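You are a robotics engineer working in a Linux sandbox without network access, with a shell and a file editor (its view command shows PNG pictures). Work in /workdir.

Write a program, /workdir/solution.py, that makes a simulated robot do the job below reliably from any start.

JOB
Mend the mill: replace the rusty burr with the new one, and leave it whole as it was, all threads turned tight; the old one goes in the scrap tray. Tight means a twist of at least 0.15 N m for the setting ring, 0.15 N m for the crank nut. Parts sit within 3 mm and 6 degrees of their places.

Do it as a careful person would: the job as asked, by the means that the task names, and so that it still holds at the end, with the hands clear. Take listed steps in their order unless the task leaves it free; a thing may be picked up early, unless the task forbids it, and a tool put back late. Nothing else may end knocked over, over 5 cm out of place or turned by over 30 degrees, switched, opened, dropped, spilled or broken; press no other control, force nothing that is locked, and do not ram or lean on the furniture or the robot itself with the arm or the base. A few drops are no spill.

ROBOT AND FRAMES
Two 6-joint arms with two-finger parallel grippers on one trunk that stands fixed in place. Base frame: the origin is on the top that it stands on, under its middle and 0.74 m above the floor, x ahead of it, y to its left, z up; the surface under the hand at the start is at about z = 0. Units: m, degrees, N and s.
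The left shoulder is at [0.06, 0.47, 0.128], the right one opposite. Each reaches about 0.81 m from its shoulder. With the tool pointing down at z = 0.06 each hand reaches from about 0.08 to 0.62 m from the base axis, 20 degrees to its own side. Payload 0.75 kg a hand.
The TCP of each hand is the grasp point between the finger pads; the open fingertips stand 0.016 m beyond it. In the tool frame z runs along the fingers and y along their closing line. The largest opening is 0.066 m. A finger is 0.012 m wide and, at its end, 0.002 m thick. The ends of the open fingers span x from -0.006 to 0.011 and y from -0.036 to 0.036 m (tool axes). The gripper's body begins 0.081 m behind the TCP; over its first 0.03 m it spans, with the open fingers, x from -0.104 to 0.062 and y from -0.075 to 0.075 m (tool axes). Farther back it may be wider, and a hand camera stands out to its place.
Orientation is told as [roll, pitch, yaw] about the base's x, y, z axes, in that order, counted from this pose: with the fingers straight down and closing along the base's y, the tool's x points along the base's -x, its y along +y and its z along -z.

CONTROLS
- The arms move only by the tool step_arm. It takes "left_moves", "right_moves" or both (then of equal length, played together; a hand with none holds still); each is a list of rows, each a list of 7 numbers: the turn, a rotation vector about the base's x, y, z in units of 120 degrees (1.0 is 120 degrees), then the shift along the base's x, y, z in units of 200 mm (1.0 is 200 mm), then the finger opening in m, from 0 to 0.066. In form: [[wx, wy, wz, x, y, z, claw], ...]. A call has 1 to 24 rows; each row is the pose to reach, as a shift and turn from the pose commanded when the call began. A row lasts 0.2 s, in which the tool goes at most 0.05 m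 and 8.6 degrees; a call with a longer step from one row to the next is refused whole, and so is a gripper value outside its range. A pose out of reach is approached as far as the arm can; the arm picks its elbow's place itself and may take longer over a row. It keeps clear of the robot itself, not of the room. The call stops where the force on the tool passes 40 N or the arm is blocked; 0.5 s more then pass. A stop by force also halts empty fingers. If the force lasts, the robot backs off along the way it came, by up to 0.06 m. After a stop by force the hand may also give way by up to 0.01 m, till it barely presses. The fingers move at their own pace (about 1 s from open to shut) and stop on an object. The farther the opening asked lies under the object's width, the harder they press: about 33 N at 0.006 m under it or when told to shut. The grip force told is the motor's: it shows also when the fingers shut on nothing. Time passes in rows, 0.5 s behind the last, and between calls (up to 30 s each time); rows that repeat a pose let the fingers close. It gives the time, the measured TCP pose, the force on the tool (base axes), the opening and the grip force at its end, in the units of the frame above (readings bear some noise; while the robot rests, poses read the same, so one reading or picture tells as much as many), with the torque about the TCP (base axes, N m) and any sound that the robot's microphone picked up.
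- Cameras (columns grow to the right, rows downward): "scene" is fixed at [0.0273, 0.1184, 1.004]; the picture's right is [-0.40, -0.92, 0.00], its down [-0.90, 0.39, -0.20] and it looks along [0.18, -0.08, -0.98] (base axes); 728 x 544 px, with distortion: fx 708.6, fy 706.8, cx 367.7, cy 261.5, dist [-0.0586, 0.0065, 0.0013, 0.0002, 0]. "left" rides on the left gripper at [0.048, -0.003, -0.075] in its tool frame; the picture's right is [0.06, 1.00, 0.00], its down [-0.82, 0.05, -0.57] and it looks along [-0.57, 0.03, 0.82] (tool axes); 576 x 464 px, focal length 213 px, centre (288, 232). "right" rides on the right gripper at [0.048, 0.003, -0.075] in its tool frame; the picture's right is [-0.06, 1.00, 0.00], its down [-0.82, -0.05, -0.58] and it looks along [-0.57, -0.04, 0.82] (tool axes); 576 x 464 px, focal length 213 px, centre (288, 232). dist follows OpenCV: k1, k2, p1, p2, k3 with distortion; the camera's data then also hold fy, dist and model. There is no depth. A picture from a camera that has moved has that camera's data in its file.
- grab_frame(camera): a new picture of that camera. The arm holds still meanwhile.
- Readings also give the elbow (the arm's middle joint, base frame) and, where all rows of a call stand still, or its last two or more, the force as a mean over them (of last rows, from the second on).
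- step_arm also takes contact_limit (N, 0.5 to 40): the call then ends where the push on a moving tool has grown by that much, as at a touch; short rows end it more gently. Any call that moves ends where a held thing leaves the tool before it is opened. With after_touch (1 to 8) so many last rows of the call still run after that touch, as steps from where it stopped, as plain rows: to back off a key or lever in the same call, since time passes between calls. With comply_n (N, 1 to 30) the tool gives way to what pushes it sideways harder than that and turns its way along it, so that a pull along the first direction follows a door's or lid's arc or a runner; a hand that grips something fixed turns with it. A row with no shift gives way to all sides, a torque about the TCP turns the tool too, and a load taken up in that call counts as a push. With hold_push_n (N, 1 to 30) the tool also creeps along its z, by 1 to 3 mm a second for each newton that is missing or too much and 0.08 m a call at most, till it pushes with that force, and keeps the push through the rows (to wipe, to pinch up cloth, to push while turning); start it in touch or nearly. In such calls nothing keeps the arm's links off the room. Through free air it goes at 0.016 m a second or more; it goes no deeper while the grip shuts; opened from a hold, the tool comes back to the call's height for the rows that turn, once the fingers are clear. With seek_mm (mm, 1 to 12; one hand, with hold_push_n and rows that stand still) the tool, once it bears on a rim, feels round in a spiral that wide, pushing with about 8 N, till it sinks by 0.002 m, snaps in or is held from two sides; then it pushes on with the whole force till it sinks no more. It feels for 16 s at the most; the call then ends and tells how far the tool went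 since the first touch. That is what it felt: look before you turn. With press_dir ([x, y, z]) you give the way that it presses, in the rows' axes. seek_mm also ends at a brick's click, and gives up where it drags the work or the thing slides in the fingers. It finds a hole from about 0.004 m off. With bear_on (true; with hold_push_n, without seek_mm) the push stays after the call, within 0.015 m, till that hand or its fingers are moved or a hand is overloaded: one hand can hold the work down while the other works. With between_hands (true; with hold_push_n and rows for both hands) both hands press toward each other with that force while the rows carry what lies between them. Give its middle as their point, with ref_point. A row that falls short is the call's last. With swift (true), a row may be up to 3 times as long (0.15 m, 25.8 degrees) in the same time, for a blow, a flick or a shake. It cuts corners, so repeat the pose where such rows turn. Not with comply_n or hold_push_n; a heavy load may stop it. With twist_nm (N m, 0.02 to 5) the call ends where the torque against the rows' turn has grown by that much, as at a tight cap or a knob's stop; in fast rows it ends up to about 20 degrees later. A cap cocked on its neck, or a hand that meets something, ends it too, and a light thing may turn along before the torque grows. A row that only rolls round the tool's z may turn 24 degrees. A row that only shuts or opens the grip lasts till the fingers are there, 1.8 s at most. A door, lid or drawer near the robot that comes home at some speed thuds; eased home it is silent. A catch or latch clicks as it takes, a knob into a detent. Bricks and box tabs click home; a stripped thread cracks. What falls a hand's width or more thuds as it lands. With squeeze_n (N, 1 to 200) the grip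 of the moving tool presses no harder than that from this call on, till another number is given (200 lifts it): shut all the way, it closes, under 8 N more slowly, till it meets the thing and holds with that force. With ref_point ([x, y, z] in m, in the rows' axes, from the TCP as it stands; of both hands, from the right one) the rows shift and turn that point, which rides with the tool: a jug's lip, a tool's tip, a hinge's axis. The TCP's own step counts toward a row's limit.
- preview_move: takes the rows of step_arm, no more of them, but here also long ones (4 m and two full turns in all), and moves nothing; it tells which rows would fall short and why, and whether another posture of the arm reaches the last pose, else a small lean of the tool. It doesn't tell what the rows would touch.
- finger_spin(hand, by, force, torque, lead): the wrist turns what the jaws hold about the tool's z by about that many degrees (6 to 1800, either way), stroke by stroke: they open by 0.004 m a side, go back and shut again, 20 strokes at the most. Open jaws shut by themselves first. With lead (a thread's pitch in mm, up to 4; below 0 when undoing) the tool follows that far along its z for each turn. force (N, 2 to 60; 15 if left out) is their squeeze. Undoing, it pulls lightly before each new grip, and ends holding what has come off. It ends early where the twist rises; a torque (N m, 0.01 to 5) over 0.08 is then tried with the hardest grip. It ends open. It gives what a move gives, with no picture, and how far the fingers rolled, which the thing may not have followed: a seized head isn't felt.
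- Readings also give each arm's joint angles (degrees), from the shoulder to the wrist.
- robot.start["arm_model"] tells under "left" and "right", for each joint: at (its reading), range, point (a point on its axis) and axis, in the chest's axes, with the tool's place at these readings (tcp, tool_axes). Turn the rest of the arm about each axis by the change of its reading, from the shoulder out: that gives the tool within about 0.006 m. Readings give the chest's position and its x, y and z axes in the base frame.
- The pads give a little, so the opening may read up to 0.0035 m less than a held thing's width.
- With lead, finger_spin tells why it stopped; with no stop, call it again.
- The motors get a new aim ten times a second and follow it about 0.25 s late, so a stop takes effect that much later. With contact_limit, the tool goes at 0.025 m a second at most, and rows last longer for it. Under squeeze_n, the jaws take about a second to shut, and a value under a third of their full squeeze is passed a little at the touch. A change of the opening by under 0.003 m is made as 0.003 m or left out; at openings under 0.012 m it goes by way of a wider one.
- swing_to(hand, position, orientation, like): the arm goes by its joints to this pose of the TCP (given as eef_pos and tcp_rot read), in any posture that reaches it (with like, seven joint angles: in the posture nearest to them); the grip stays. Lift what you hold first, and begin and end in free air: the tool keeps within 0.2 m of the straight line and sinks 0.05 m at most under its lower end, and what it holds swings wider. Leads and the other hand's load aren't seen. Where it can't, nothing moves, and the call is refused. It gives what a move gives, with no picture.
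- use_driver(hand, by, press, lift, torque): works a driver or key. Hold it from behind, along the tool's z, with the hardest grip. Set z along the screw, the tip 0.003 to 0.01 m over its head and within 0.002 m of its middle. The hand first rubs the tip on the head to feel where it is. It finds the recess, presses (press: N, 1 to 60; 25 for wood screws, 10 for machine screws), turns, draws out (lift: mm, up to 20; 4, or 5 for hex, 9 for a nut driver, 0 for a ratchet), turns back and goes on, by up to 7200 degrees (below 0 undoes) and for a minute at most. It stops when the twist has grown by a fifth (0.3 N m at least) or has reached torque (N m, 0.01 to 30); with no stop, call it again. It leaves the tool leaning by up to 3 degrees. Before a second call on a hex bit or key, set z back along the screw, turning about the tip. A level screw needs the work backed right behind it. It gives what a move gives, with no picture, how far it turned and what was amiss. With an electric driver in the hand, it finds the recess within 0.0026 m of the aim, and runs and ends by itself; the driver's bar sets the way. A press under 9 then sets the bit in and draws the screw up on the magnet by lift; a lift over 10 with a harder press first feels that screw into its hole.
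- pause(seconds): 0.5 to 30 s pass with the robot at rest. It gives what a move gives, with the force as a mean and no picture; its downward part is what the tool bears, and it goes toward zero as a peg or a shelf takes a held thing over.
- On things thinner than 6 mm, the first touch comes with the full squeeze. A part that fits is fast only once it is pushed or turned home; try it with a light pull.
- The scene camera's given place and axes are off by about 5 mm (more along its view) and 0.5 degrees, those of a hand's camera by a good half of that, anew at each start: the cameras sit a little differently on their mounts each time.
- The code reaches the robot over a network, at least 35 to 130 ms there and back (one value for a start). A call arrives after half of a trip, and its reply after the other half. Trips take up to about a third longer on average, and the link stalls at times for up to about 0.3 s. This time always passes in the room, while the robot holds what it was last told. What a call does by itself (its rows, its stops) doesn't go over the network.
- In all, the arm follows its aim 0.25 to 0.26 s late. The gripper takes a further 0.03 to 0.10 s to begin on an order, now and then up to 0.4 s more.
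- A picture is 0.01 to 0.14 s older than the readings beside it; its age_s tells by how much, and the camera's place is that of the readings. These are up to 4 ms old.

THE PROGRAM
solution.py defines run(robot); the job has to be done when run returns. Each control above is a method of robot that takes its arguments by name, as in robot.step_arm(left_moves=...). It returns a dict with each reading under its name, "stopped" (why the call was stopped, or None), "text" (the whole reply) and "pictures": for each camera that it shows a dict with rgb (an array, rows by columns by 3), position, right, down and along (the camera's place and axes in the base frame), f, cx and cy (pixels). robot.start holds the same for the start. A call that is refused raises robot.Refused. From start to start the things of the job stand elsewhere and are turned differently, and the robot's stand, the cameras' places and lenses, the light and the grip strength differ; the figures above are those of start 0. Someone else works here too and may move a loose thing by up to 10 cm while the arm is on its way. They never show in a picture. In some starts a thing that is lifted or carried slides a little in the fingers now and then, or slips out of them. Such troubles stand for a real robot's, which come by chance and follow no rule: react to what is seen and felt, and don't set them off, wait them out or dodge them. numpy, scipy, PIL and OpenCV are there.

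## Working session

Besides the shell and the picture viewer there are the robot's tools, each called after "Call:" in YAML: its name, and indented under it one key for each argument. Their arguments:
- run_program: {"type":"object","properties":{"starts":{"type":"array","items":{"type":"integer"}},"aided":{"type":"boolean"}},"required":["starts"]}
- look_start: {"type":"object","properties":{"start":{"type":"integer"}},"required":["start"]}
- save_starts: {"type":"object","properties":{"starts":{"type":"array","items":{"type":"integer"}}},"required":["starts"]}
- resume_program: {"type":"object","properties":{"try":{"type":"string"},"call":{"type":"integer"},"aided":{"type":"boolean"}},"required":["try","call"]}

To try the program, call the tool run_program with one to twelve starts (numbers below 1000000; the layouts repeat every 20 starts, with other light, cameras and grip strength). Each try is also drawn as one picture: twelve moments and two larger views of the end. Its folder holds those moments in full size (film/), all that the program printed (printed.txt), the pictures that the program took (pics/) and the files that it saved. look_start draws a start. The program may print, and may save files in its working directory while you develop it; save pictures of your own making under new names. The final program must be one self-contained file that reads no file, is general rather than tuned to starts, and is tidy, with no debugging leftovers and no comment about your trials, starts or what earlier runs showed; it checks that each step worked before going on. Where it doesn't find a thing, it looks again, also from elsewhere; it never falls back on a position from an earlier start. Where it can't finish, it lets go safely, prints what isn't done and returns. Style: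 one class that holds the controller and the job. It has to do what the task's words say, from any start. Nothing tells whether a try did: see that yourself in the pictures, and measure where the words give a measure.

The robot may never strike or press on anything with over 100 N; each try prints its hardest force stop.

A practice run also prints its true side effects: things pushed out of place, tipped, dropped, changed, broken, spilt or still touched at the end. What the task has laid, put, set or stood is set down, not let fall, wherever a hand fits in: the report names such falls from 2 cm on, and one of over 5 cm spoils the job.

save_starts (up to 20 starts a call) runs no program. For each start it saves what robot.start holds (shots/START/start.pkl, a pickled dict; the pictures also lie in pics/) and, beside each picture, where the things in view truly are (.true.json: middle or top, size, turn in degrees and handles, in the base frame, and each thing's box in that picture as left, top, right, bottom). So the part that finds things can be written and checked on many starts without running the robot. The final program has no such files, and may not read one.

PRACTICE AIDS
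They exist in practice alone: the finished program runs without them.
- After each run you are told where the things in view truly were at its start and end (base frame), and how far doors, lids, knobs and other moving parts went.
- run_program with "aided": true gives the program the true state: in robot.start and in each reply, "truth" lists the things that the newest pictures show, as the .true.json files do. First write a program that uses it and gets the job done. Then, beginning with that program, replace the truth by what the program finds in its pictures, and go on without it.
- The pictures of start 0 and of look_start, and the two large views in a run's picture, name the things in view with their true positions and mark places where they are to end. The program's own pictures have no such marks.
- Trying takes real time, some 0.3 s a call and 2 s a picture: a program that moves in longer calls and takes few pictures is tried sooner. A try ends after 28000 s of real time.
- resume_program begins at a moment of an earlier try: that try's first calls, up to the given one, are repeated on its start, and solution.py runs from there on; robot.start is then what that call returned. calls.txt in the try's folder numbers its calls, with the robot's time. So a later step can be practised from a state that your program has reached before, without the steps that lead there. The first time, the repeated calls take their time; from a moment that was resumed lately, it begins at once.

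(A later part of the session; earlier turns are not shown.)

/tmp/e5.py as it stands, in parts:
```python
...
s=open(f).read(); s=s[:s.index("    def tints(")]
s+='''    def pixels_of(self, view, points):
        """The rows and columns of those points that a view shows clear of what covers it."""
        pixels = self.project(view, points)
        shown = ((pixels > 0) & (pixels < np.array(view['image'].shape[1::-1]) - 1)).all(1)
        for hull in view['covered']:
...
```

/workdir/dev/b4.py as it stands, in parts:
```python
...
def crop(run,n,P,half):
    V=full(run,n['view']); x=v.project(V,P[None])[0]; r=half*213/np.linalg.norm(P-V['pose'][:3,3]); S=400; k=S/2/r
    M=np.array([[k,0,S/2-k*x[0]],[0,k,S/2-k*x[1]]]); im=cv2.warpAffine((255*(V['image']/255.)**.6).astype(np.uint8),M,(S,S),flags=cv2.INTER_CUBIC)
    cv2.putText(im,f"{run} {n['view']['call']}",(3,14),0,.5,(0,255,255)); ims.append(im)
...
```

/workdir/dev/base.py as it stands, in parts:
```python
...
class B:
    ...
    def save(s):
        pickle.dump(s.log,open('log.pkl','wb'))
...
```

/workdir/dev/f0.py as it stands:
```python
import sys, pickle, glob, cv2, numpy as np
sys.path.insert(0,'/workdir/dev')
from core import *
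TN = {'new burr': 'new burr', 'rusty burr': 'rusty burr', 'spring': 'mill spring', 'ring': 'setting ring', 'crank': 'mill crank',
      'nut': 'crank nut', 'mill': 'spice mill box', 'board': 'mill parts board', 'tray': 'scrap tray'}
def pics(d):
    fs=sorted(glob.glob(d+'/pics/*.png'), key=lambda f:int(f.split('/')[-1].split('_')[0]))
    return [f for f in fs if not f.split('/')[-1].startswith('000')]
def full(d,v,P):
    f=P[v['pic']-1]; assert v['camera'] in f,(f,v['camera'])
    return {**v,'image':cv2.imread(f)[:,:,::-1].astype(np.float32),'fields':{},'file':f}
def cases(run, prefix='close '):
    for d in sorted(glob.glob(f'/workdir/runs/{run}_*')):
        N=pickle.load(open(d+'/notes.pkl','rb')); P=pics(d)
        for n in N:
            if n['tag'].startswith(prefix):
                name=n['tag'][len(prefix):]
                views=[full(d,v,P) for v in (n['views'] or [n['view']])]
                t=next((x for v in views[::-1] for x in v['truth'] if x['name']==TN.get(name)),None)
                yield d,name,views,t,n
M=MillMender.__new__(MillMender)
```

Call:
run_program:
  starts: [212,213,214,215,216,217,218,219,220,221,222,223]

```text
start 212: the program ran to its end; ended at 1127 s after 797 calls; force stops 0; side effects: none; picture: runs/051_start212/film.png
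truly, at the start (base frame, m): spice mill box middle [0.174, -0.013, 0.08], turned 123.0 degrees; new burr middle [0.209, -0.173, 0.029], turned 131.0 degrees; mill crank middle [0.151, 0.022, 0.157], turned 123.0 degrees; setting ring middle [0.174, -0.013, 0.132], turned 123.0 degrees; crank nut middle [0.174, -0.013, 0.161], turned 123.0 degrees; rusty burr middle [0.174, -0.013, 0.091], turned 123.0 degrees; scrap tray top [0.318, 0.153, 0.004], turned 104.0 degrees; mill parts board middle [0.296, -0.257, 0.009], turned 97.0 degrees; scrap tray middle [0.318, 0.153, 0.012], turned 104.0 degrees
truly, at the end (base frame, m): spice mill box middle [0.176, -0.013, 0.08], turned 125.0 degrees; new burr middle [0.21, -0.173, 0.029], turned 131.0 degrees; mill spring middle [0.176, -0.013, 0.12], turned 125.0 degrees; mill crank middle [0.28, -0.319, 0.028], turned 35.0 degrees; setting ring middle [0.176, -0.013, 0.137], turned -149.0 degrees; crank nut middle [0.363, -0.329, 0.02], turned 16.0 degrees; rusty burr middle [0.176, -0.013, 0.091], turned 125.0 degrees; scrap tray top [0.318, 0.153, 0.004], turned 104.0 degrees; water bottle middle [0.25, -0.76, 0.167], turned -90.0 degrees; mill parts board middle [0.296, -0.257, 0.009], turned 97.0 degrees; scrap tray middle [0.318, 0.153, 0.012], turned 104.0 degrees
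Trouble: the ring has slipped out of the fingers
Trouble: the ring is not to be seen
Trouble: the ring is not to be seen
Trouble: the ring is not to be seen
Trouble: the ring is not to be seen
Not done: take off the ring, take off the spring, scrap the rusty burr, put on the new burr, put on the spring, put on the ring, screw the ring tight, put on the crank, put on the nut, screw the nut tight, leave the crank straight

start 213: the program ran to its end; ended at 1331 s after 1092 calls; force stops 0; side effects: none; picture: runs/051_start213/film.png
truly, at the start (base frame, m): spice mill box middle [0.276, -0.026, 0.08], turned 19.0 degrees; new burr middle [0.224, -0.319, 0.029], turned -178.0 degrees; mill crank middle [0.316, -0.013, 0.157], turned 19.0 degrees; setting ring middle [0.276, -0.026, 0.132], turned 19.0 degrees; crank nut middle [0.276, -0.026, 0.161], turned 19.0 degrees; rusty burr middle [0.276, -0.026, 0.091], turned 19.0 degrees; scrap tray top [0.298, 0.153, 0.004], turned 63.0 degrees; scrap tray middle [0.298, 0.153, 0.012], turned 63.0 degrees; mill parts board middle [0.279, -0.285, 0.009], turned 112.0 degrees
truly, at the end (base frame, m): spice mill box middle [0.276, -0.025, 0.08], turned 19.0 degrees; new burr middle [0.277, -0.025, 0.091], turned -160.0 degrees; mill crank middle [0.316, -0.011, 0.157], turned 20.0 degrees; setting ring middle [0.276, -0.025, 0.132], turned 23.0 degrees; crank nut middle [0.276, -0.025, 0.161], turned -36.0 degrees; rusty burr middle [0.302, 0.148, 0.025], turned 31.0 degrees; scrap tray top [0.298, 0.153, 0.004], turned 63.0 degrees; mill parts board middle [0.278, -0.281, 0.009], turned 110.0 degrees; water bottle middle [0.25, -0.76, 0.167], turned -90.0 degrees; scrap tray middle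 [0.298, 0.153, 0.012], turned 63.0 degrees
Trouble: the ring is not between the fingers
The ring is tight, at a twist of 0.38 N m as felt.
The nut is tight, at a twist of 0.36 N m as felt.
The mill is mended.

start 214: the program ran to its end; ended at 1256 s after 1027 calls; force stops 0; side effects: none; picture: runs/051_start214/film.png
truly, at the start (base frame, m): spice mill box middle [0.161, 0.013, 0.08], turned 55.0 degrees; new burr middle [0.313, -0.217, 0.029], turned -17.0 degrees; mill crank middle [0.185, 0.047, 0.157], turned 55.0 degrees; setting ring middle [0.161, 0.013, 0.132], turned 55.0 degrees; crank nut middle [0.161, 0.013, 0.161], turned 55.0 degrees; rusty burr middle [0.161, 0.013, 0.091], turned 55.0 degrees; scrap tray top [0.279, 0.194, 0.004], turned 66.0 degrees; scrap tray middle [0.279, 0.194, 0.012], turned 66.0 degrees; mill parts board middle [0.267, -0.23, 0.009], turned 55.0 degrees
truly, at the end (base frame, m): spice mill box middle [0.161, 0.014, 0.08], turned 55.0 degrees; new burr middle [0.161, 0.014, 0.091], turned 15.0 degrees; mill crank middle [0.186, 0.048, 0.157], turned 54.0 degrees; setting ring middle [0.161, 0.014, 0.132], turned 104.0 degrees; crank nut middle [0.161, 0.014, 0.161], turned -36.0 degrees; rusty burr middle [0.281, 0.191, 0.025], turned 82.0 degrees; scrap tray top [0.279, 0.194, 0.004], turned 66.0 degrees; water bottle middle [0.2, -0.76, 0.167], turned -90.0 degrees; mill parts board middle [0.267, -0.231, 0.009], turned 55.0 degrees; scrap tray middle [0.279, 0.194, 0.012], turned 66.0 degrees
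Trouble: the right arm stopped: stopped in row 14 (right hand): the held thing left the tool; the commanded pose is now the measured one
The ring is tight, at a twist of 0.37 N m as felt.
The nut is tight, at a twist of 0.33 N m as felt.
The mill is mended.

start 215: the program ran to its end; ended at 1289 s after 1007 calls; force stops 0; side effects: none; picture: runs/051_start215/film.png
truly, at the start (base frame, m): spice mill box middle [0.256, -0.017, 0.08], turned 116.0 degrees; new burr middle [0.223, -0.243, 0.029], turned -126.0 degrees; mill spring middle [0.256, -0.017, 0.12], turned 116.0 degrees; mill crank middle [0.238, 0.021, 0.157], turned 116.0 degrees; setting ring middle [0.256, -0.017, 0.132], turned 116.0 degrees; crank nut middle [0.256, -0.017, 0.161], turned 116.0 degrees; rusty burr middle [0.256, -0.017, 0.091], turned 116.0 degrees; scrap tray top [0.318, 0.16, 0.004], turned 115.0 degrees; scrap tray middle [0.318, 0.16, 0.012], turned 115.0 degrees; mill parts board middle [0.289, -0.236, 0.009], turned 88.0 degrees
truly, at the end (base frame, m): spice mill box middle [0.258, -0.016, 0.08], turned 117.0 degrees; new burr middle [0.258, -0.016, 0.091], turned -116.0 degrees; mill crank middle [0.239, 0.021, 0.157], turned 117.0 degrees; setting ring middle [0.258, -0.016, 0.132], turned 100.0 degrees; crank nut middle [0.258, -0.016, 0.161], turned 59.0 degrees; rusty burr middle [0.318, 0.157, 0.025], turned 135.0 degrees; scrap tray top [0.318, 0.16, 0.004], turned 115.0 degrees; water bottle middle [0.25, -0.76, 0.167], turned -90.0 degrees; mill parts board middle [0.289, -0.235, 0.009], turned 87.0 degrees; scrap tray middle [0.318, 0.16, 0.012], turned 115.0 degrees
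The ring is tight, at a twist of 0.43 N m as felt.
The nut is tight, at a twist of 0.35 N m as felt.
The mill is mended.

start 216: the program ran to its end; ended at 1206 s after 991 calls; force stops 0; side effects: none; picture: runs/051_start216/film.png
truly, at the start (base frame, m): spice mill box middle [0.329, -0.036, 0.08], turned 93.0 degrees; new burr middle [0.273, -0.281, 0.029], turned 137.0 degrees; mill spring middle [0.329, -0.036, 0.12], turned 93.0 degrees; mill crank middle [0.327, 0.006, 0.157], turned 93.0 degrees; setting ring middle [0.329, -0.036, 0.132], turned 93.0 degrees; crank nut middle [0.329, -0.036, 0.161], turned 93.0 degrees; rusty burr middle [0.329, -0.036, 0.091], turned 93.0 degrees; scrap tray top [0.27, 0.188, 0.004], turned 81.0 degrees; scrap tray middle [0.27, 0.188, 0.012], turned 81.0 degrees; mill parts board middle [0.288, -0.29, 0.009], turned 115.0 degrees
truly, at the end (base frame, m): spice mill box middle [0.327, -0.031, 0.08], turned 89.0 degrees; new burr middle [0.327, -0.032, 0.091], turned 151.0 degrees; mill crank middle [0.327, 0.011, 0.157], turned 89.0 degrees; setting ring middle [0.327, -0.031, 0.132], turned 160.0 degrees; crank nut middle [0.327, -0.031, 0.161], turned 2.0 degrees; rusty burr middle [0.272, 0.184, 0.025], turned 102.0 degrees; scrap tray top [0.27, 0.188, 0.004], turned 81.0 degrees; mill parts board middle [0.288, -0.289, 0.009], turned 115.0 degrees; water bottle middle [0.25, -0.76, 0.167], turned -90.0 degrees; scrap tray middle [0.27, 0.188, 0.012], turned 81.0 degrees
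The ring is tight, at a twist of 0.36 N m as felt.
The nut is tight, at a twist of 0.32 N m as felt.
The mill is mended.

start 217: the program ran to its end; ended at 1334 s after 1107 calls; force stops 0; side effects: none; picture: runs/051_start217/film.png
truly, at the start (base frame, m): spice mill box middle [0.22, 0.013, 0.08], turned 60.0 degrees; new burr middle [0.187, -0.145, 0.025], turned -165.0 degrees; mill crank middle [0.242, 0.049, 0.157], turned 60.0 degrees; setting ring middle [0.22, 0.013, 0.132], turned 60.0 degrees; crank nut middle [0.22, 0.013, 0.161], turned 60.0 degrees; rusty burr middle [0.22, 0.013, 0.091], turned 60.0 degrees; scrap tray top [0.217, 0.193, 0.004], turned 105.0 degrees; scrap tray middle [0.217, 0.193, 0.012], turned 105.0 degrees; mill parts board middle [0.266, -0.244, 0.009], turned 121.0 degrees
truly, at the end (base frame, m): spice mill box middle [0.221, 0.013, 0.08], turned 59.0 degrees; new burr middle [0.221, 0.014, 0.091], turned -150.0 degrees; mill crank middle [0.242, 0.049, 0.157], turned 59.0 degrees; setting ring middle [0.221, 0.013, 0.132], turned 89.0 degrees; crank nut middle [0.221, 0.013, 0.161], turned -44.0 degrees; rusty burr middle [0.216, 0.193, 0.025], turned 73.0 degrees; scrap tray top [0.217, 0.193, 0.004], turned 105.0 degrees; mill parts board middle [0.267, -0.244, 0.009], turned 121.0 degrees; scrap tray middle [0.217, 0.193, 0.012], turned 105.0 degrees
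Trouble: the right arm stopped: stopped in row 6 (right hand): the held thing left the tool; the commanded pose is now the measured one
The ring is tight, at a twist of 0.39 N m as felt.
Trouble: the right arm stopped: stopped in row 5 (right hand): the held thing left the tool; the commanded pose is now the measured one
The nut is tight, at a twist of 0.36 N m as felt.
The mill is mended.

start 218: the program ran to its end; ended at 1387 s after 1128 calls; force stops 0; side effects: none; picture: runs/051_start218/film.png
truly, at the start (base frame, m): spice mill box middle [0.305, 0.003, 0.08], turned 120.0 degrees; new burr middle [0.279, -0.264, 0.029], turned -10.0 degrees; mill spring middle [0.305, 0.003, 0.12], turned 120.0 degrees; mill crank middle [0.284, 0.04, 0.157], turned 120.0 degrees; setting ring middle [0.305, 0.003, 0.132], turned 120.0 degrees; crank nut middle [0.305, 0.003, 0.161], turned 120.0 degrees; rusty burr middle [0.305, 0.003, 0.091], turned 120.0 degrees; scrap tray top [0.317, 0.186, 0.004], turned 105.0 degrees; scrap tray middle [0.317, 0.186, 0.012], turned 105.0 degrees; mill parts board middle [0.297, -0.297, 0.009], turned 84.0 degrees
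truly, at the end (base frame, m): spice mill box middle [0.305, 0.004, 0.08], turned 120.0 degrees; new burr middle [0.305, 0.004, 0.091], turned 21.0 degrees; mill crank middle [0.284, 0.04, 0.157], turned 121.0 degrees; setting ring middle [0.305, 0.004, 0.132], turned 156.0 degrees; crank nut middle [0.305, 0.004, 0.161], turned 15.0 degrees; rusty burr middle [0.318, 0.183, 0.025], turned 134.0 degrees; scrap tray top [0.317, 0.186, 0.004], turned 105.0 degrees; mill parts board middle [0.295, -0.293, 0.009], turned 82.0 degrees; water bottle middle [0.25, -0.76, 0.167], turned -90.0 degrees; scrap tray middle [0.317, 0.186, 0.012], turned 105.0 degrees
The ring is tight, at a twist of 0.45 N m as felt.
The nut is tight, at a twist of 0.34 N m as felt.
The mill is mended.

start 219: the program ran to its end; ended at 1353 s after 1070 calls; force stops 0; side effects: none; picture: runs/051_start219/film.png
truly, at the start (base frame, m): spice mill box middle [0.17, -0.008, 0.08], turned 88.0 degrees; new burr middle [0.253, -0.154, 0.029], turned -103.0 degrees; mill crank middle [0.171, 0.034, 0.157], turned 88.0 degrees; setting ring middle [0.17, -0.008, 0.132], turned 88.0 degrees; crank nut middle [0.17, -0.008, 0.161], turned 88.0 degrees; rusty burr middle [0.17, -0.008, 0.091], turned 88.0 degrees; scrap tray top [0.323, 0.111, 0.004], turned 105.0 degrees; scrap tray middle [0.323, 0.111, 0.012], turned 105.0 degrees; mill parts board middle [0.32, -0.233, 0.009], turned 125.0 degrees
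truly, at the end (base frame, m): spice mill box middle [0.17, -0.007, 0.08], turned 88.0 degrees; new burr middle [0.17, -0.007, 0.091], turned -87.0 degrees; mill crank middle [0.173, 0.035, 0.157], turned 87.0 degrees; setting ring middle [0.17, -0.007, 0.132], turned 123.0 degrees; crank nut middle [0.17, -0.007, 0.161], turned -152.0 degrees; rusty burr middle [0.323, 0.107, 0.025], turned 111.0 degrees; scrap tray top [0.323, 0.111, 0.004], turned 105.0 degrees; water bottle middle [0.25, -0.76, 0.167], turned -90.0 degrees; mill parts board middle [0.32, -0.233, 0.009], turned 125.0 degrees; scrap tray middle [0.323, 0.111, 0.012], turned 105.0 degrees
The ring is tight, at a twist of 0.45 N m as felt.
The nut is tight, at a twist of 0.36 N m as felt.
The mill is mended.

start 220: the program ran to its end; ended at 1280 s after 1021 calls; force stops 0; side effects: none; picture: runs/051_start220/film.png
truly, at the start (base frame, m): spice mill box middle [0.21, 0.0, 0.08], turned 63.0 degrees; new burr middle [0.321, -0.212, 0.029], turned 34.0 degrees; mill crank middle [0.23, 0.037, 0.157], turned 63.0 degrees; setting ring middle [0.21, 0.0, 0.132], turned 63.0 degrees; crank nut middle [0.21, 0.0, 0.161], turned 63.0 degrees; rusty burr middle [0.21, 0.0, 0.091], turned 63.0 degrees; scrap tray top [0.291, 0.189, 0.004], turned 97.0 degrees; scrap tray middle [0.291, 0.189, 0.012], turned 97.0 degrees; mill parts board middle [0.308, -0.257, 0.009], turned 90.0 degrees
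truly, at the end (base frame, m): spice mill box middle [0.21, 0.0, 0.08], turned 63.0 degrees; new burr middle [0.21, 0.001, 0.091], turned 60.0 degrees; mill crank middle [0.229, 0.038, 0.157], turned 63.0 degrees; setting ring middle [0.21, 0.0, 0.132], turned 59.0 degrees; crank nut middle [0.21, 0.0, 0.161], turned -14.0 degrees; rusty burr middle [0.29, 0.187, 0.025], turned 84.0 degrees; scrap tray top [0.291, 0.189, 0.004], turned 97.0 degrees; water bottle middle [0.25, -0.76, 0.167], turned -90.0 degrees; mill parts board middle [0.308, -0.257, 0.009], turned 90.0 degrees; scrap tray middle [0.291, 0.189, 0.012], turned 97.0 degrees
The ring is tight, at a twist of 0.36 N m as felt.
The nut is tight, at a twist of 0.35 N m as felt.
The mill is mended.

start 221: the program ran to its end; ended at 1315 s after 1045 calls; force stops 0; side effects: none; picture: runs/051_start221/film.png
truly, at the start (base frame, m): spice mill box middle [0.265, -0.03, 0.08], turned 73.0 degrees; new burr middle [0.318, -0.282, 0.029], turned 8.0 degrees; mill spring middle [0.265, -0.03, 0.12], turned 73.0 degrees; mill crank middle [0.278, 0.011, 0.157], turned 73.0 degrees; setting ring middle [0.265, -0.03, 0.132], turned 73.0 degrees; crank nut middle [0.265, -0.03, 0.161], turned 73.0 degrees; rusty burr middle [0.265, -0.03, 0.091], turned 73.0 degrees; scrap tray top [0.288, 0.174, 0.004], turned 70.0 degrees; scrap tray middle [0.288, 0.174, 0.012], turned 70.0 degrees; mill parts board middle [0.32, -0.264, 0.009], turned 123.0 degrees
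truly, at the end (base frame, m): spice mill box middle [0.266, -0.029, 0.08], turned 73.0 degrees; new burr middle [0.266, -0.029, 0.091], turned 36.0 degrees; mill crank middle [0.279, 0.011, 0.157], turned 72.0 degrees; setting ring middle [0.266, -0.029, 0.132], turned 144.0 degrees; crank nut middle [0.266, -0.029, 0.161], turned 14.0 degrees; rusty burr middle [0.288, 0.171, 0.025], turned 85.0 degrees; scrap tray top [0.288, 0.174, 0.004], turned 70.0 degrees; water bottle middle [0.3, -0.76, 0.167], turned -90.0 degrees; mill parts board middle [0.317, -0.263, 0.009], turned 122.0 degrees; scrap tray middle [0.288, 0.174, 0.012], turned 70.0 degrees
The ring is tight, at a twist of 0.36 N m as felt.
The nut is tight, at a twist of 0.30 N m as felt.
The mill is mended.

start 222: the program ran to its end; ended at 1547 s after 1154 calls; force stops 0; side effects: none; picture: runs/051_start222/film.png
truly, at the start (base frame, m): spice mill box middle [0.34, 0.001, 0.08], turned 111.0 degrees; new burr middle [0.268, -0.258, 0.029], turned 140.0 degrees; mill crank middle [0.326, 0.041, 0.157], turned 111.0 degrees; setting ring middle [0.34, 0.001, 0.132], turned 111.0 degrees; crank nut middle [0.34, 0.001, 0.161], turned 111.0 degrees; rusty burr middle [0.34, 0.001, 0.091], turned 111.0 degrees; scrap tray top [0.314, 0.158, 0.004], turned 89.0 degrees; scrap tray middle [0.314, 0.158, 0.012], turned 89.0 degrees; mill parts board middle [0.294, -0.275, 0.009], turned 84.0 degrees
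truly, at the end (base frame, m): spice mill box middle [0.341, 0.002, 0.08], turned 111.0 degrees; new burr middle [0.341, 0.001, 0.091], turned 156.0 degrees; mill crank middle [0.326, 0.041, 0.157], turned 110.0 degrees; setting ring middle [0.341, 0.002, 0.132], turned 130.0 degrees; crank nut middle [0.341, 0.002, 0.161], turned 166.0 degrees; rusty burr middle [0.314, 0.157, 0.025], turned 117.0 degrees; scrap tray top [0.314, 0.158, 0.004], turned 89.0 degrees; mill parts board middle [0.289, -0.283, 0.009], turned 85.0 degrees; water bottle middle [0.25, -0.76, 0.167], turned -90.0 degrees; scrap tray middle [0.314, 0.158, 0.012], turned 89.0 degrees
Trouble: the right arm stopped: stopped in row 1 (right hand): the held thing left the tool; the commanded pose is now the measured one
The ring is tight, at a twist of 0.47 N m as felt.
The nut is tight, at a twist of 0.32 N m as felt.
The mill is mended.

start 223: the program ran to its end; ended at 1371 s after 1095 calls; force stops 0; side effects: none; picture: runs/051_start223/film.png
truly, at the start (base frame, m): spice mill box middle [0.224, -0.005, 0.08], turned 118.0 degrees; new burr middle [0.115, -0.154, 0.021], turned -96.0 degrees; mill spring middle [0.224, -0.005, 0.12], turned 118.0 degrees; mill crank middle [0.204, 0.032, 0.157], turned 118.0 degrees; setting ring middle [0.224, -0.005, 0.132], turned 118.0 degrees; crank nut middle [0.224, -0.005, 0.161], turned 118.0 degrees; rusty burr middle [0.224, -0.005, 0.091], turned 118.0 degrees; scrap tray top [0.151, 0.165, 0.004], turned 95.0 degrees; scrap tray middle [0.151, 0.165, 0.012], turned 95.0 degrees; mill parts board middle [0.262, -0.241, 0.009], turned 88.0 degrees
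truly, at the end (base frame, m): spice mill box middle [0.224, -0.004, 0.08], turned 118.0 degrees; new burr middle [0.225, -0.004, 0.091], turned -99.0 degrees; mill crank middle [0.205, 0.032, 0.157], turned 118.0 degrees; setting ring middle [0.224, -0.004, 0.132], turned -147.0 degrees; crank nut middle [0.224, -0.004, 0.161], turned 23.0 degrees; rusty burr middle [0.153, 0.163, 0.025], turned 120.0 degrees; scrap tray top [0.151, 0.165, 0.004], turned 95.0 degrees; mill parts board middle [0.262, -0.241, 0.009], turned 88.0 degrees; scrap tray middle [0.151, 0.165, 0.012], turned 95.0 degrees
Trouble: the ring is not between the fingers
The ring is tight, at a twist of 0.44 N m as felt.
The nut is tight, at a twist of 0.37 N m as felt.
The mill is mended.
```

View /workdir/runs/051_start212/film.png

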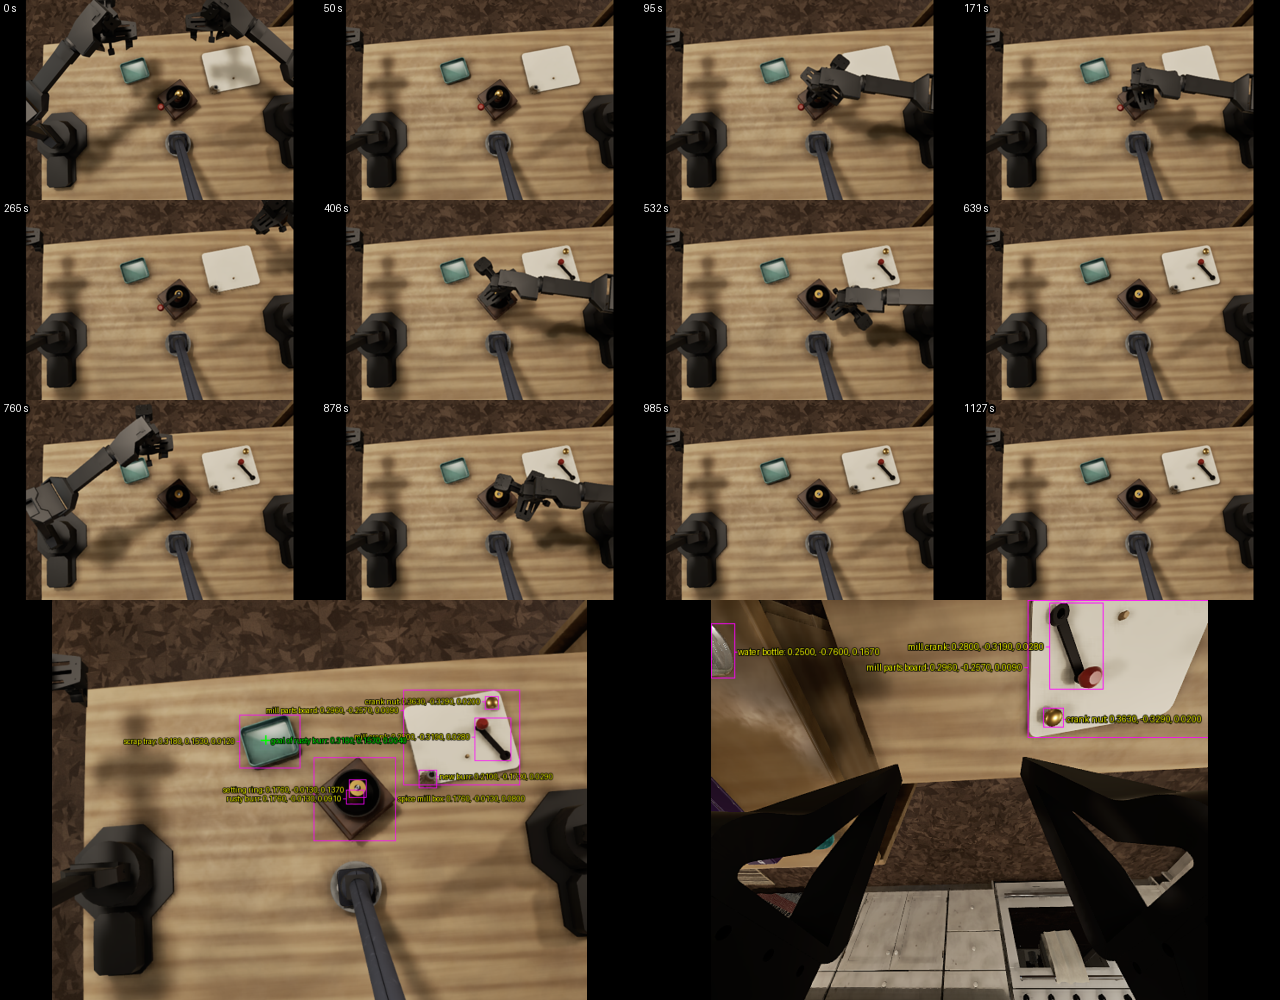

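```bash
cd /workdir && ls runs/051_start212 && ls runs/051_start212/pics | grep png | tr '\n' ' ' && wc runs/051_start212/calls.txt && sed -n 1,10p runs/051_start212/calls.txt | cut -c1-300
```

```text
calls.txt
film
film.png
pics
printed.txt
solution.py
000_left.png 000_right.png 000_scene.png 003_scene.png 006_scene.png 008_right.png 011_right.png 013_right.png 016_right.png 018_right.png 021_right.png 023_right.png 025_right.png 028_right.png 030_right.png 033_right.png 037_scene.png 043_right.png 047_right.png 053_right.png 060_right.png 076_right.png 097_right.png 108_right.png 128_right.png 147_right.png 166_right.png 188_right.png 209_right.png 225_right.png 228_right.png 234_right.png 246_right.png 252_right.png 258_right.png 271_right.png 275_right.png 287_right.png 292_right.png 299_right.png 313_right.png 333_right.png 355_right.png 373_right.png 388_right.png 394_right.png 398_right.png 404_scene.png 409_right.png 411_right.png 415_scene.png 419_scene.png 424_right.png 426_right.png 432_right.png 434_right.png 441_right.png 443_right.png 449_right.png 452_right.png 460_right.png 462_right.png 466_right.png 469_right.png 475_right.png 477_right.png 481_right.png 486_right.png 488_right.png 494_left.png 499_right.png 501_right.png 504_left.png 507_left.png 512_scene.png 517_right.png 519_right.png 523_scene.png 527_scene.png 532_right.png 534_right.png 540_right.png 542_right.png 548_right.png 551_right.png 557_right.png 560_right.png 567_right.png 569_right.png 574_right.png 577_right.png 582_right.png 584_right.png 588_right.png 593_right.png 595_right.png 600_left.png 604_left.png 609_right.png 611_right.png 617_right.png 619_right.png 626_right.png 628_right.png 632_left.png 637_scene.png 642_right.png 644_right.png 648_scene.png 652_scene.png 657_right.png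 659_right.png 665_right.png 667_right.png 673_right.png 675_right.png 682_right.png 684_right.png 690_right.png 692_right.png 696_right.png 699_right.png 704_right.png 706_right.png 710_right.png 716_right.png 718_right.png 723_left.png 726_left.png 731_right.png 733_right.png 736_left.png 741_scene.png 746_right.png 748_right.png 752_scene.png 756_scene.png 761_right.png 763_right.png 769_right.png 771_right.png 777_right.png 779_right.png 785_right.png 788_right.png 796_right.png 798_right.png 802_right.png 805_right.png 810_right.png 812_right.png 816_right.png 820_left.png 823_left.png 829_right.png 831_right.png 834_left.png 840_right.png 842_right.png 847_scene.png   797  3188 16947 runs/051_start212/calls.txt
1 1.7 s swing_to
2 3.5 s swing_to
3 3.6 s grab_frame
4 4.8 s swing_to
5 5.6 s swing_to
6 5.7 s grab_frame
7 10.1 s step_arm
8 10.2 s grab_frame
9 15.9 s step_arm
10 16.0 s grab_frame
```

```bash
cd /workdir && sed -n 345,385p runs/051_start212/calls.txt | tr '\n' ';' && python3 -c "
from PIL import Image
fs=['355_right','373_right','388_right','394_right','398_right']
ims=[Image.open('runs/051_start212/pics/%s.png'%f).crop((140,120,440,400)).resize((600,560)) for f in fs]
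W=Image.new('RGB',(1800,1120))
for i,im in enumerate(ims): W.paste(im,((i%3)*600,(i//3)*560))
W.save('/tmp/v212.png')
"; cat runs/051_start212/pics/388_right.json; cat runs/051_start212/pics/394_right.json; cat runs/051_start212/pics/398_right.json
```

```text
345 434.9 s step_arm;346 435.8 s step_arm;347 436.5 s step_arm;348 436.6 s grab_frame;349 437.4 s step_arm;350 438.2 s step_arm;351 438.9 s step_arm;352 439.7 s step_arm;353 440.5 s step_arm;354 440.8 s grab_frame;355 442.7 s step_arm;356 443.3 s swing_to;357 448.3 s step_arm;358 448.4 s grab_frame;359 449.7 s step_arm;360 451.9 s step_arm;361 452.7 s swing_to;362 454.4 s swing_to;363 454.5 s grab_frame;364 457.4 s swing_to;365 459.2 s step_arm;366 460.0 s swing_to;367 463.6 s step_arm;368 463.6 s grab_frame;369 468.9 s step_arm;370 469.0 s grab_frame;371 470.1 s swing_to;372 472.7 s step_arm;373 474.3 s swing_to;374 474.4 s grab_frame;375 476.9 s swing_to;376 477.7 s swing_to;377 478.4 s swing_to;378 478.5 s grab_frame;379 479.7 s swing_to;380 480.5 s step_arm;381 481.3 s swing_to;382 485.3 s step_arm;383 485.3 s grab_frame;384 488.9 s step_arm;385 488.9 s grab_frame;{"position": [0.2184, -0.0237, 0.225], "right": [-0.2494, -0.9684, -0.0068], "down": [-0.7983, 0.2016, 0.5675], "along": [-0.5482, 0.1471, -0.8233], "f": 212.8, "cx": 288.0, "cy": 232.0, "age_s": 0.018}{"position": [0.2182, -0.0242, 0.2563], "right": [-0.2493, -0.9685, 0.0049], "down": [-0.7966, 0.2079, 0.5676], "along": [-0.5508, 0.1376, -0.8233], "f": 212.8, "cx": 288.0, "cy": 232.0, "age_s": 0.05}{"position": [0.3135, -0.2029, 0.1717], "right": [-0.7163, 0.6972, -0.0299], "down": [0.5559, 0.5961, 0.5794], "along": [0.4218, 0.3983, -0.8145], "f": 212.8, "cx": 288.0, "cy": 232.0, "age_s": 0.03}
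```

View /tmp/v212.png

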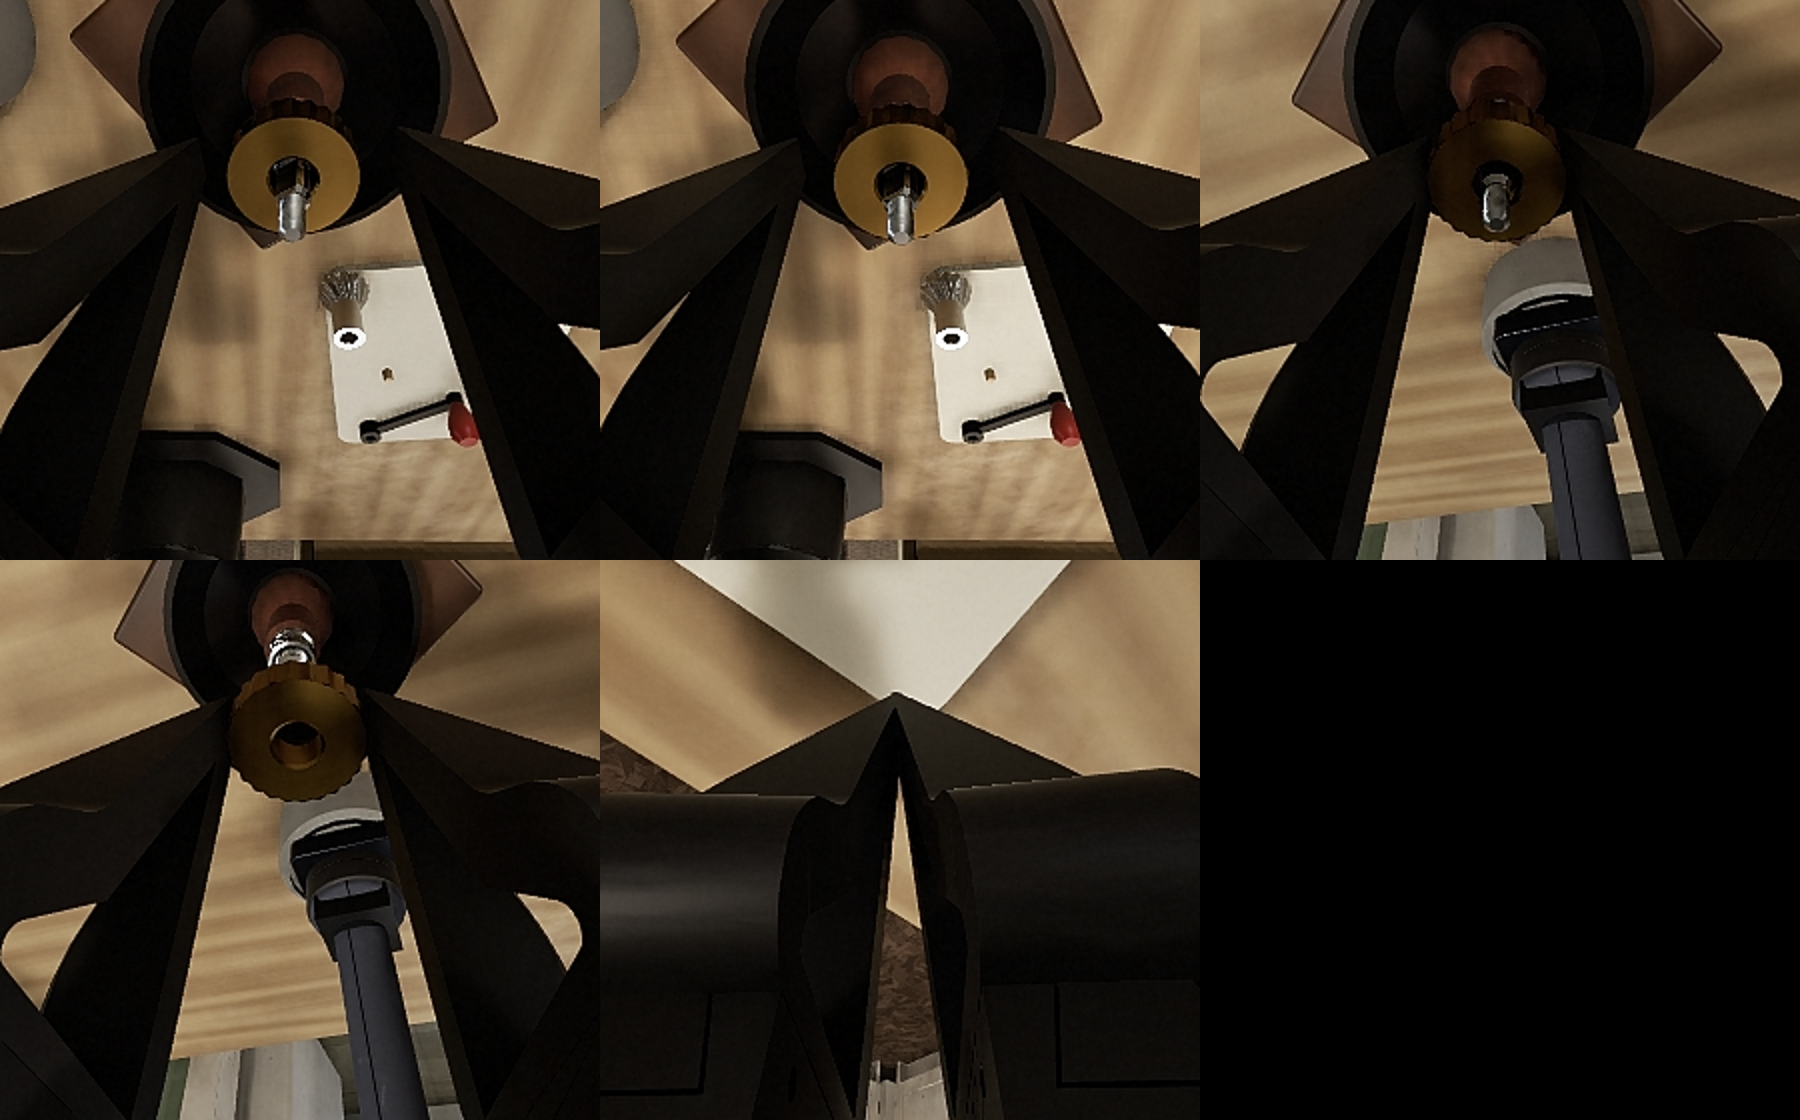

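```bash
cd /workdir && cat dev/devtail.py | head -150; cat dev/t1.py; cat dev/mk.sh; cat dev/f3.py
```

```text
# ======== development wrapper
import sys, pickle, glob, traceback, time
np.set_printoptions(precision=1, suppress=True, linewidth=250, sign=' ', floatmode='fixed')
TN = {'new burr': 'new burr', 'rusty burr': 'rusty burr', 'spring': 'mill spring', 'ring': 'setting ring', 'crank': 'mill crank',
      'nut': 'crank nut', 'mill': 'spice mill box', 'board': 'mill parts board', 'tray': 'scrap tray'}
U = np.array([1e3] * 3 + [1 / DEG] * 3)


class Tap:
    def __init__(s, robot, n=0):
        s.r, s.n, s.truth, s.start, s.pics = robot, n, None, robot.start, 0

    def __getattr__(s, name):
        if name == 'Refused': return s.r.Refused

        def f(**k):
            s.n += 1
            r = getattr(s.r, name)(**k)
            if name == 'grab_frame':
                t = r.get('truth'); s.truth = t['things'] if isinstance(t, dict) else t; s.pics += 1
            elif r.get('stopped') or 'sound' in r or any('reach' in x or 'heard' in x for x in r):
                print('   !!', s.n, name, r.get('stopped'), [x for x in r['text'].split('\n') if not x.startswith(('t:', 'left', 'right_', 'chest'))])
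            return r
        return f


def true_of(truth, name):
    for x in truth or []:
        if x['name'] == TN.get(name) and 'centre' in x:
            T = frame(*x['centre'][:2], x['foot_top_z'][0], x['yaw'] * DEG)
            return (T @ frame(-.042) if name == 'crank' else T), x['tilt']
    return None, None


class Dev(MillMender):
    notes = []

    def P(s, *a):
        print(f"{s.robot.n:4d} {s.reading['t']:6.1f}", *a)

    trace = []

    def call(s, name, **k):
        r = MillMender.call(s, name, **k)
        s.pending = name
        return r

    def drive(s, hand, targets, pace=0.035, rest=0, **options):
        try: MillMender.drive(s, hand, targets, pace, rest, **options)
        finally:
            r = s.reading
            s.trace.append(dict(n=s.robot.n, t=r['t'], hand=hand, cmd=s.command[hand].copy(), q=s.motors(hand), F=r[hand + '_contact_force'], T=r[hand + '_torque'],
                                open=s.opening[hand], w=r[hand + '_width'], who=[f.name for f in traceback.extract_stack()[-5:-1]], text=r['text'], keys=list(r)))

    def look(s, camera):
        v = MillMender.look(s, camera); v['truth'] = s.robot.truth; v['call'] = s.robot.n; v['pic'] = s.robot.pics
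        return v

    def note(s, tag, view, pose, q, **k):
        out = f'{tag}'
        if view is not None:
            out += f" {view['camera'][0]} q{q:.2f}"
            lite = lambda v: {a: b for a, b in v.items() if a not in ('image', 'fields')}
            s.notes.append(dict(tag=tag, view=lite(view), pose=pose, q=q, views=[lite(v) for v in k.pop('views', [])], cal=s.calibration.copy()))
        if pose is not None:
            out += f' at {pose[:3, 3] * 1e3} y{heading(pose) / DEG:.1f} t{np.arccos(min(1, pose[2, 2])) / DEG:.1f}'
            name = next((n for n in TN if tag.endswith(n)), None)
            if view is not None and name:
                T, tilt = true_of(view['truth'], name)
                if T is not None:
                    e = (pose[:3, 3] - T[:3, 3]) * 1e3
                    M = true_of(view['truth'], 'mill')[0]
                    if name != 'mill' and M is not None and s.calibration[30]: s.gauge = (s.mill()[:3, 3] - M[:3, 3]) * 1e3
                    out += f' err {e}' + (f' ey{wrap(heading(pose) - heading(T)) / DEG:.1f}' if name in ('mill', 'crank', 'board') else f" rel {e - getattr(s, 'gauge', 0)}") + f' T{tilt}'
        if 'hand' in k:
            h = k.pop('hand'); t = s.tool(h); r = s.reading
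            out += f" tool-mill {(t[:3, 3] - s.mill()[:3, 3]) * 1e3} roll {s.wrist_roll(h) / DEG:.0f} F {r[h + '_contact_force']} Tz {r[h + '_torque'][2]} w {r[h + '_width']} g {r[h + '_grip_force']}"
            if tag == 'slide': out += f' off {(pose[:2, 3] - s.mill()[:2, 3]) * 1e3}'
        for a, b in k.items():
            out += f' {a} ' + (f'{b * U}' if a == 'change' else f'{b / DEG:.1f}' if a == 'turned' else f'{b * 1e3:.1f}' if a == 'goal' else f'{np.round(b, 2).tolist()}')
        s.P(out)

    def settle(s, hand, pose, tolerance=0.5 * MM):
        n = s.robot.n; e0 = (s.tool(hand)[:3, 3] - pose[:3, 3]) * 1e3
        MillMender.settle(s, hand, pose, tolerance)
        s.P('settle', s.robot.n - n, e0, '->', (s.tool(hand)[:3, 3] - pose[:3, 3]) * 1e3, 'rot %.1f' % (np.abs(gap(s.tool(hand), pose)[3:]).max() / DEG))

    def calibrate(s, hand):
        MillMender.calibrate(s, hand); v = s.calibration[ARM_VALUES[hand]]
        s.P('cal', np.round(v[:9] / DEG, 2).tolist(), v[9:12] * 1e3, np.round(v[12:] / DEG, 2).tolist(), 'mill', s.calibration[30:] * ([1e3, 1e3, 1 / DEG] * 2))

    def recover(s):
        s.P('RECOVER'); print('recover at call', s.robot.n, file=sys.stderr); MillMender.recover(s)

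    def checkpoint(s, index):
        s.drive('right', [s.command['right']])
        state = {k: v for k, v in s.__dict__.items() if k != 'robot'}; state['reading'] = None
        pickle.dump((index, s.robot.n, state), open(f"ck_{s.reading['t']:.1f}_{s.reading['right_eef_pos'][0]:.4f}.pkl", 'wb'))
        pickle.dump(s.notes, open('notes.pkl', 'wb'))


def dev(robot, upto=99, cls=Dev):
    sys.stdout = open('log.txt', 'w', buffering=1)
    first = 0
    if 'arm_model' in robot.start and robot.start['t'] < 0.5:
        m = cls(Tap(robot))
    else:
        key = lambda f: abs(float(f.split('_')[-2]) - robot.start['t']) + 1e3 * abs(float(f.split('_')[-1][:-4]) - robot.start['right_eef_pos'][0])
        f = min(glob.glob('/workdir/runs/*/ck_*.pkl'), key=key); print('resume', f, robot.start['t'], robot.start['right_eef_pos'], key(f))
        first, n, state = pickle.load(open(f, 'rb'))
        m = cls.__new__(cls); m.__dict__.update(state); m.robot = Tap(robot, n); m.reading = robot.start
    try:
        for index, (what, action, *arguments) in enumerate(m.steps()):
            if first <= index < upto:
                m.P('=====', index, what)
                if not m.attempt(action, *arguments):
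                    m.attempt(m.give_up); raise RuntimeError('gave up')
                m.checkpoint(index + 1)
                m.P('CHECKPOINT after', index)
    except Exception:
        traceback.print_exc(file=sys.stdout); print('FAILED', file=sys.stderr)
        try: m.look('scene'); m.look('right')
        except Exception: pass
    pickle.dump(m.notes, open('notes.pkl', 'wb')); pickle.dump(m.trace, open('trace.pkl', 'wb'))
    return m


def run(robot):
    dev(robot)
#!/bin/bash
# mk.sh [devfile]: build solution.py from the parts, optionally with a dev tail
cd /workdir; cat src/p1_head.py src/p2_arm.py src/p3_vision.py src/p4_find.py src/p5_job.py > dev/core.py
cp dev/core.py solution.py
if [ -n "$1" ]; then cat dev/devtail.py "$1" >> solution.py; fi
python3 -m py_compile solution.py && wc -l solution.py
exec(open('/workdir/dev/f0.py').read())
# classification on recorded inspections, and on empty places
rng=np.random.default_rng(0)
M.note=lambda *a,**k:None
for run,prefix in ((sys.argv[1],sys.argv[2]+' '),):
  for d,name,views,t,n in cases(run,prefix):
    if t is None or len(views)<2: continue
    M.calibration=n['cal']; M.tray=frame(9,9)
    c=frame(*(np.array(t['centre'][:2])+rng.normal(0,0.004,2)),0,t['yaw']*DEG)
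    place=M.grounded(c@frame(-0.042*(name=='crank' and t['tilt']<30)))
    def judge(place):
        s,g=M.search(views[0],name,place,0.025)[0]
        pose,q=M.measure(views,name,M.grounded(g) if s>0.12 else place); m=M.merit(views,SHAPES[name],pose,q)
        om,o=M.fit_fallen(views,name,place)
        up=s>.12 and q>.35 and m>.1
        return ('F%3.0f'%(tilt_of(o)/DEG) if om>max(0 if up else .18,1.05*m) else 'up  ' if up else 'none'),f's{s:.2f} q{q:.2f} m{m:.2f} fallen {om:.2f} ratio {om/max(m,1e-3):.2f} y{np.arctan2(o[1,2],o[0,2])/DEG%180:.0f}'
    a=judge(place); out=f"{name:9s}".replace(' b','_b')+f" T{t['tilt']:03d} {d[-3:]} {a[0]} {a[1]}"
    if len(sys.argv)>3:
        others=np.array([x['centre'][:2] for x in views[1]['truth'] if 'centre' in x and 'board' not in x['name']])
        for _ in range(50):
            w=rng.uniform(0,7); e=frame(*(c[:2,3]+rng.uniform(.05,.08)*np.array([np.cos(w),np.sin(w)])),0,w)
            if np.linalg.norm(others-e[:2,3],axis=1).min()>(0.06 if name!='crank' else .07): break
        b=judge(M.grounded(e)); out+=f' || empty {b[0]} {b[1]}'
    print(out)
```

```bash
cd /workdir && for s in 213 223 214 217 222; do echo == $s; ls runs/051_start$s/pics | grep scene.png | tr '\n' ' '; echo; done; ls runs/051_start213/pics | grep png | tr '\n' ' '
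```

```text
== 213
000_scene.png 003_scene.png 025_scene.png 056_scene.png 558_scene.png 688_scene.png 705_scene.png 715_scene.png 
== 223
000_scene.png 003_scene.png 006_scene.png 037_scene.png 532_scene.png 659_scene.png 670_scene.png 674_scene.png 
== 214
000_scene.png 003_scene.png 006_scene.png 037_scene.png 276_scene.png 534_scene.png 
== 217
000_scene.png 003_scene.png 006_scene.png 037_scene.png 525_scene.png 552_scene.png 564_scene.png 568_scene.png 856_scene.png 
== 222
000_scene.png 003_scene.png 006_scene.png 037_scene.png 263_scene.png 275_scene.png 279_scene.png 627_scene.png 
000_left.png 000_right.png 000_scene.png 003_scene.png 006_right.png 010_right.png 013_right.png 018_left.png 022_left.png 025_scene.png 027_right.png 030_right.png 032_right.png 035_right.png 037_right.png 040_right.png 042_right.png 044_right.png 047_right.png 049_right.png 052_right.png 056_scene.png 062_right.png 065_right.png 071_right.png 078_right.png 096_right.png 1016_right.png 1032_right.png 1053_right.png 1072_right.png 1094_right.png 1103_right.png 1108_right.png 1114_right.png 1131_right.png 1150_right.png 117_right.png 139_right.png 160_right.png 187_right.png 207_right.png 233_right.png 251_right.png 254_right.png 260_right.png 273_right.png 279_right.png 284_right.png 294_right.png 298_right.png 311_right.png 316_right.png 322_right.png 337_right.png 351_right.png 373_right.png 392_right.png 411_right.png 423_right.png 429_right.png 433_right.png 444_right.png 450_right.png 456_right.png 470_right.png 475_right.png 489_right.png 493_left.png 495_left.png 498_left.png 500_left.png 502_left.png 504_left.png 506_left.png 508_left.png 513_left.png 519_left.png 539_left.png 543_left.png 558_scene.png 562_right.png 564_right.png 573_right.png 577_right.png 612_right.png 619_right.png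 621_right.png 630_right.png 634_right.png 661_right.png 667_right.png 669_right.png 688_scene.png 691_right.png 694_right.png 699_right.png 701_right.png 705_scene.png 708_right.png 711_right.png 715_scene.png 720_right.png 722_right.png 734_right.png 738_right.png 758_right.png 763_right.png 769_right.png 791_right.png 811_right.png 831_right.png 855_right.png 868_right.png 870_right.png 881_right.png 885_right.png 905_right.png 910_right.png 912_right.png 924_right.png 928_right.png 948_right.png 953_right.png 959_right.png 977_right.png 996_right.png 
```

```bash
cd /workdir && cat > dev/sheet.py <<'EOF'
import sys
from PIL import Image, ImageDraw
d=sys.argv[1]; fs=sys.argv[3:]
ims=[]
for f in fs:
    im=Image.open(f'{d}/pics/{f}.png').convert('RGB').resize((576,464)); ImageDraw.Draw(im).text((5,5),f,fill='yellow'); ims.append(im)
n=3; W=Image.new('RGB',(576*n,464*((len(ims)+n-1)//n)))
for i,im in enumerate(ims): W.paste(im,((i%n)*576,(i//n)*464))
W.save(sys.argv[2])
EOF
python3 dev/sheet.py runs/051_start213 /tmp/v213.png 667_right 669_right 688_scene 691_right 720_right 722_right; ls runs/051_start223/pics | grep png | awk -F_ '$1>620 && $1<720' | tr '\n' ' '
```

```text
639_right.png 645_right.png 647_right.png 659_scene.png 664_right.png 666_right.png 670_scene.png 674_scene.png 679_right.png 681_right.png 695_right.png 699_right.png 716_right.png 
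```

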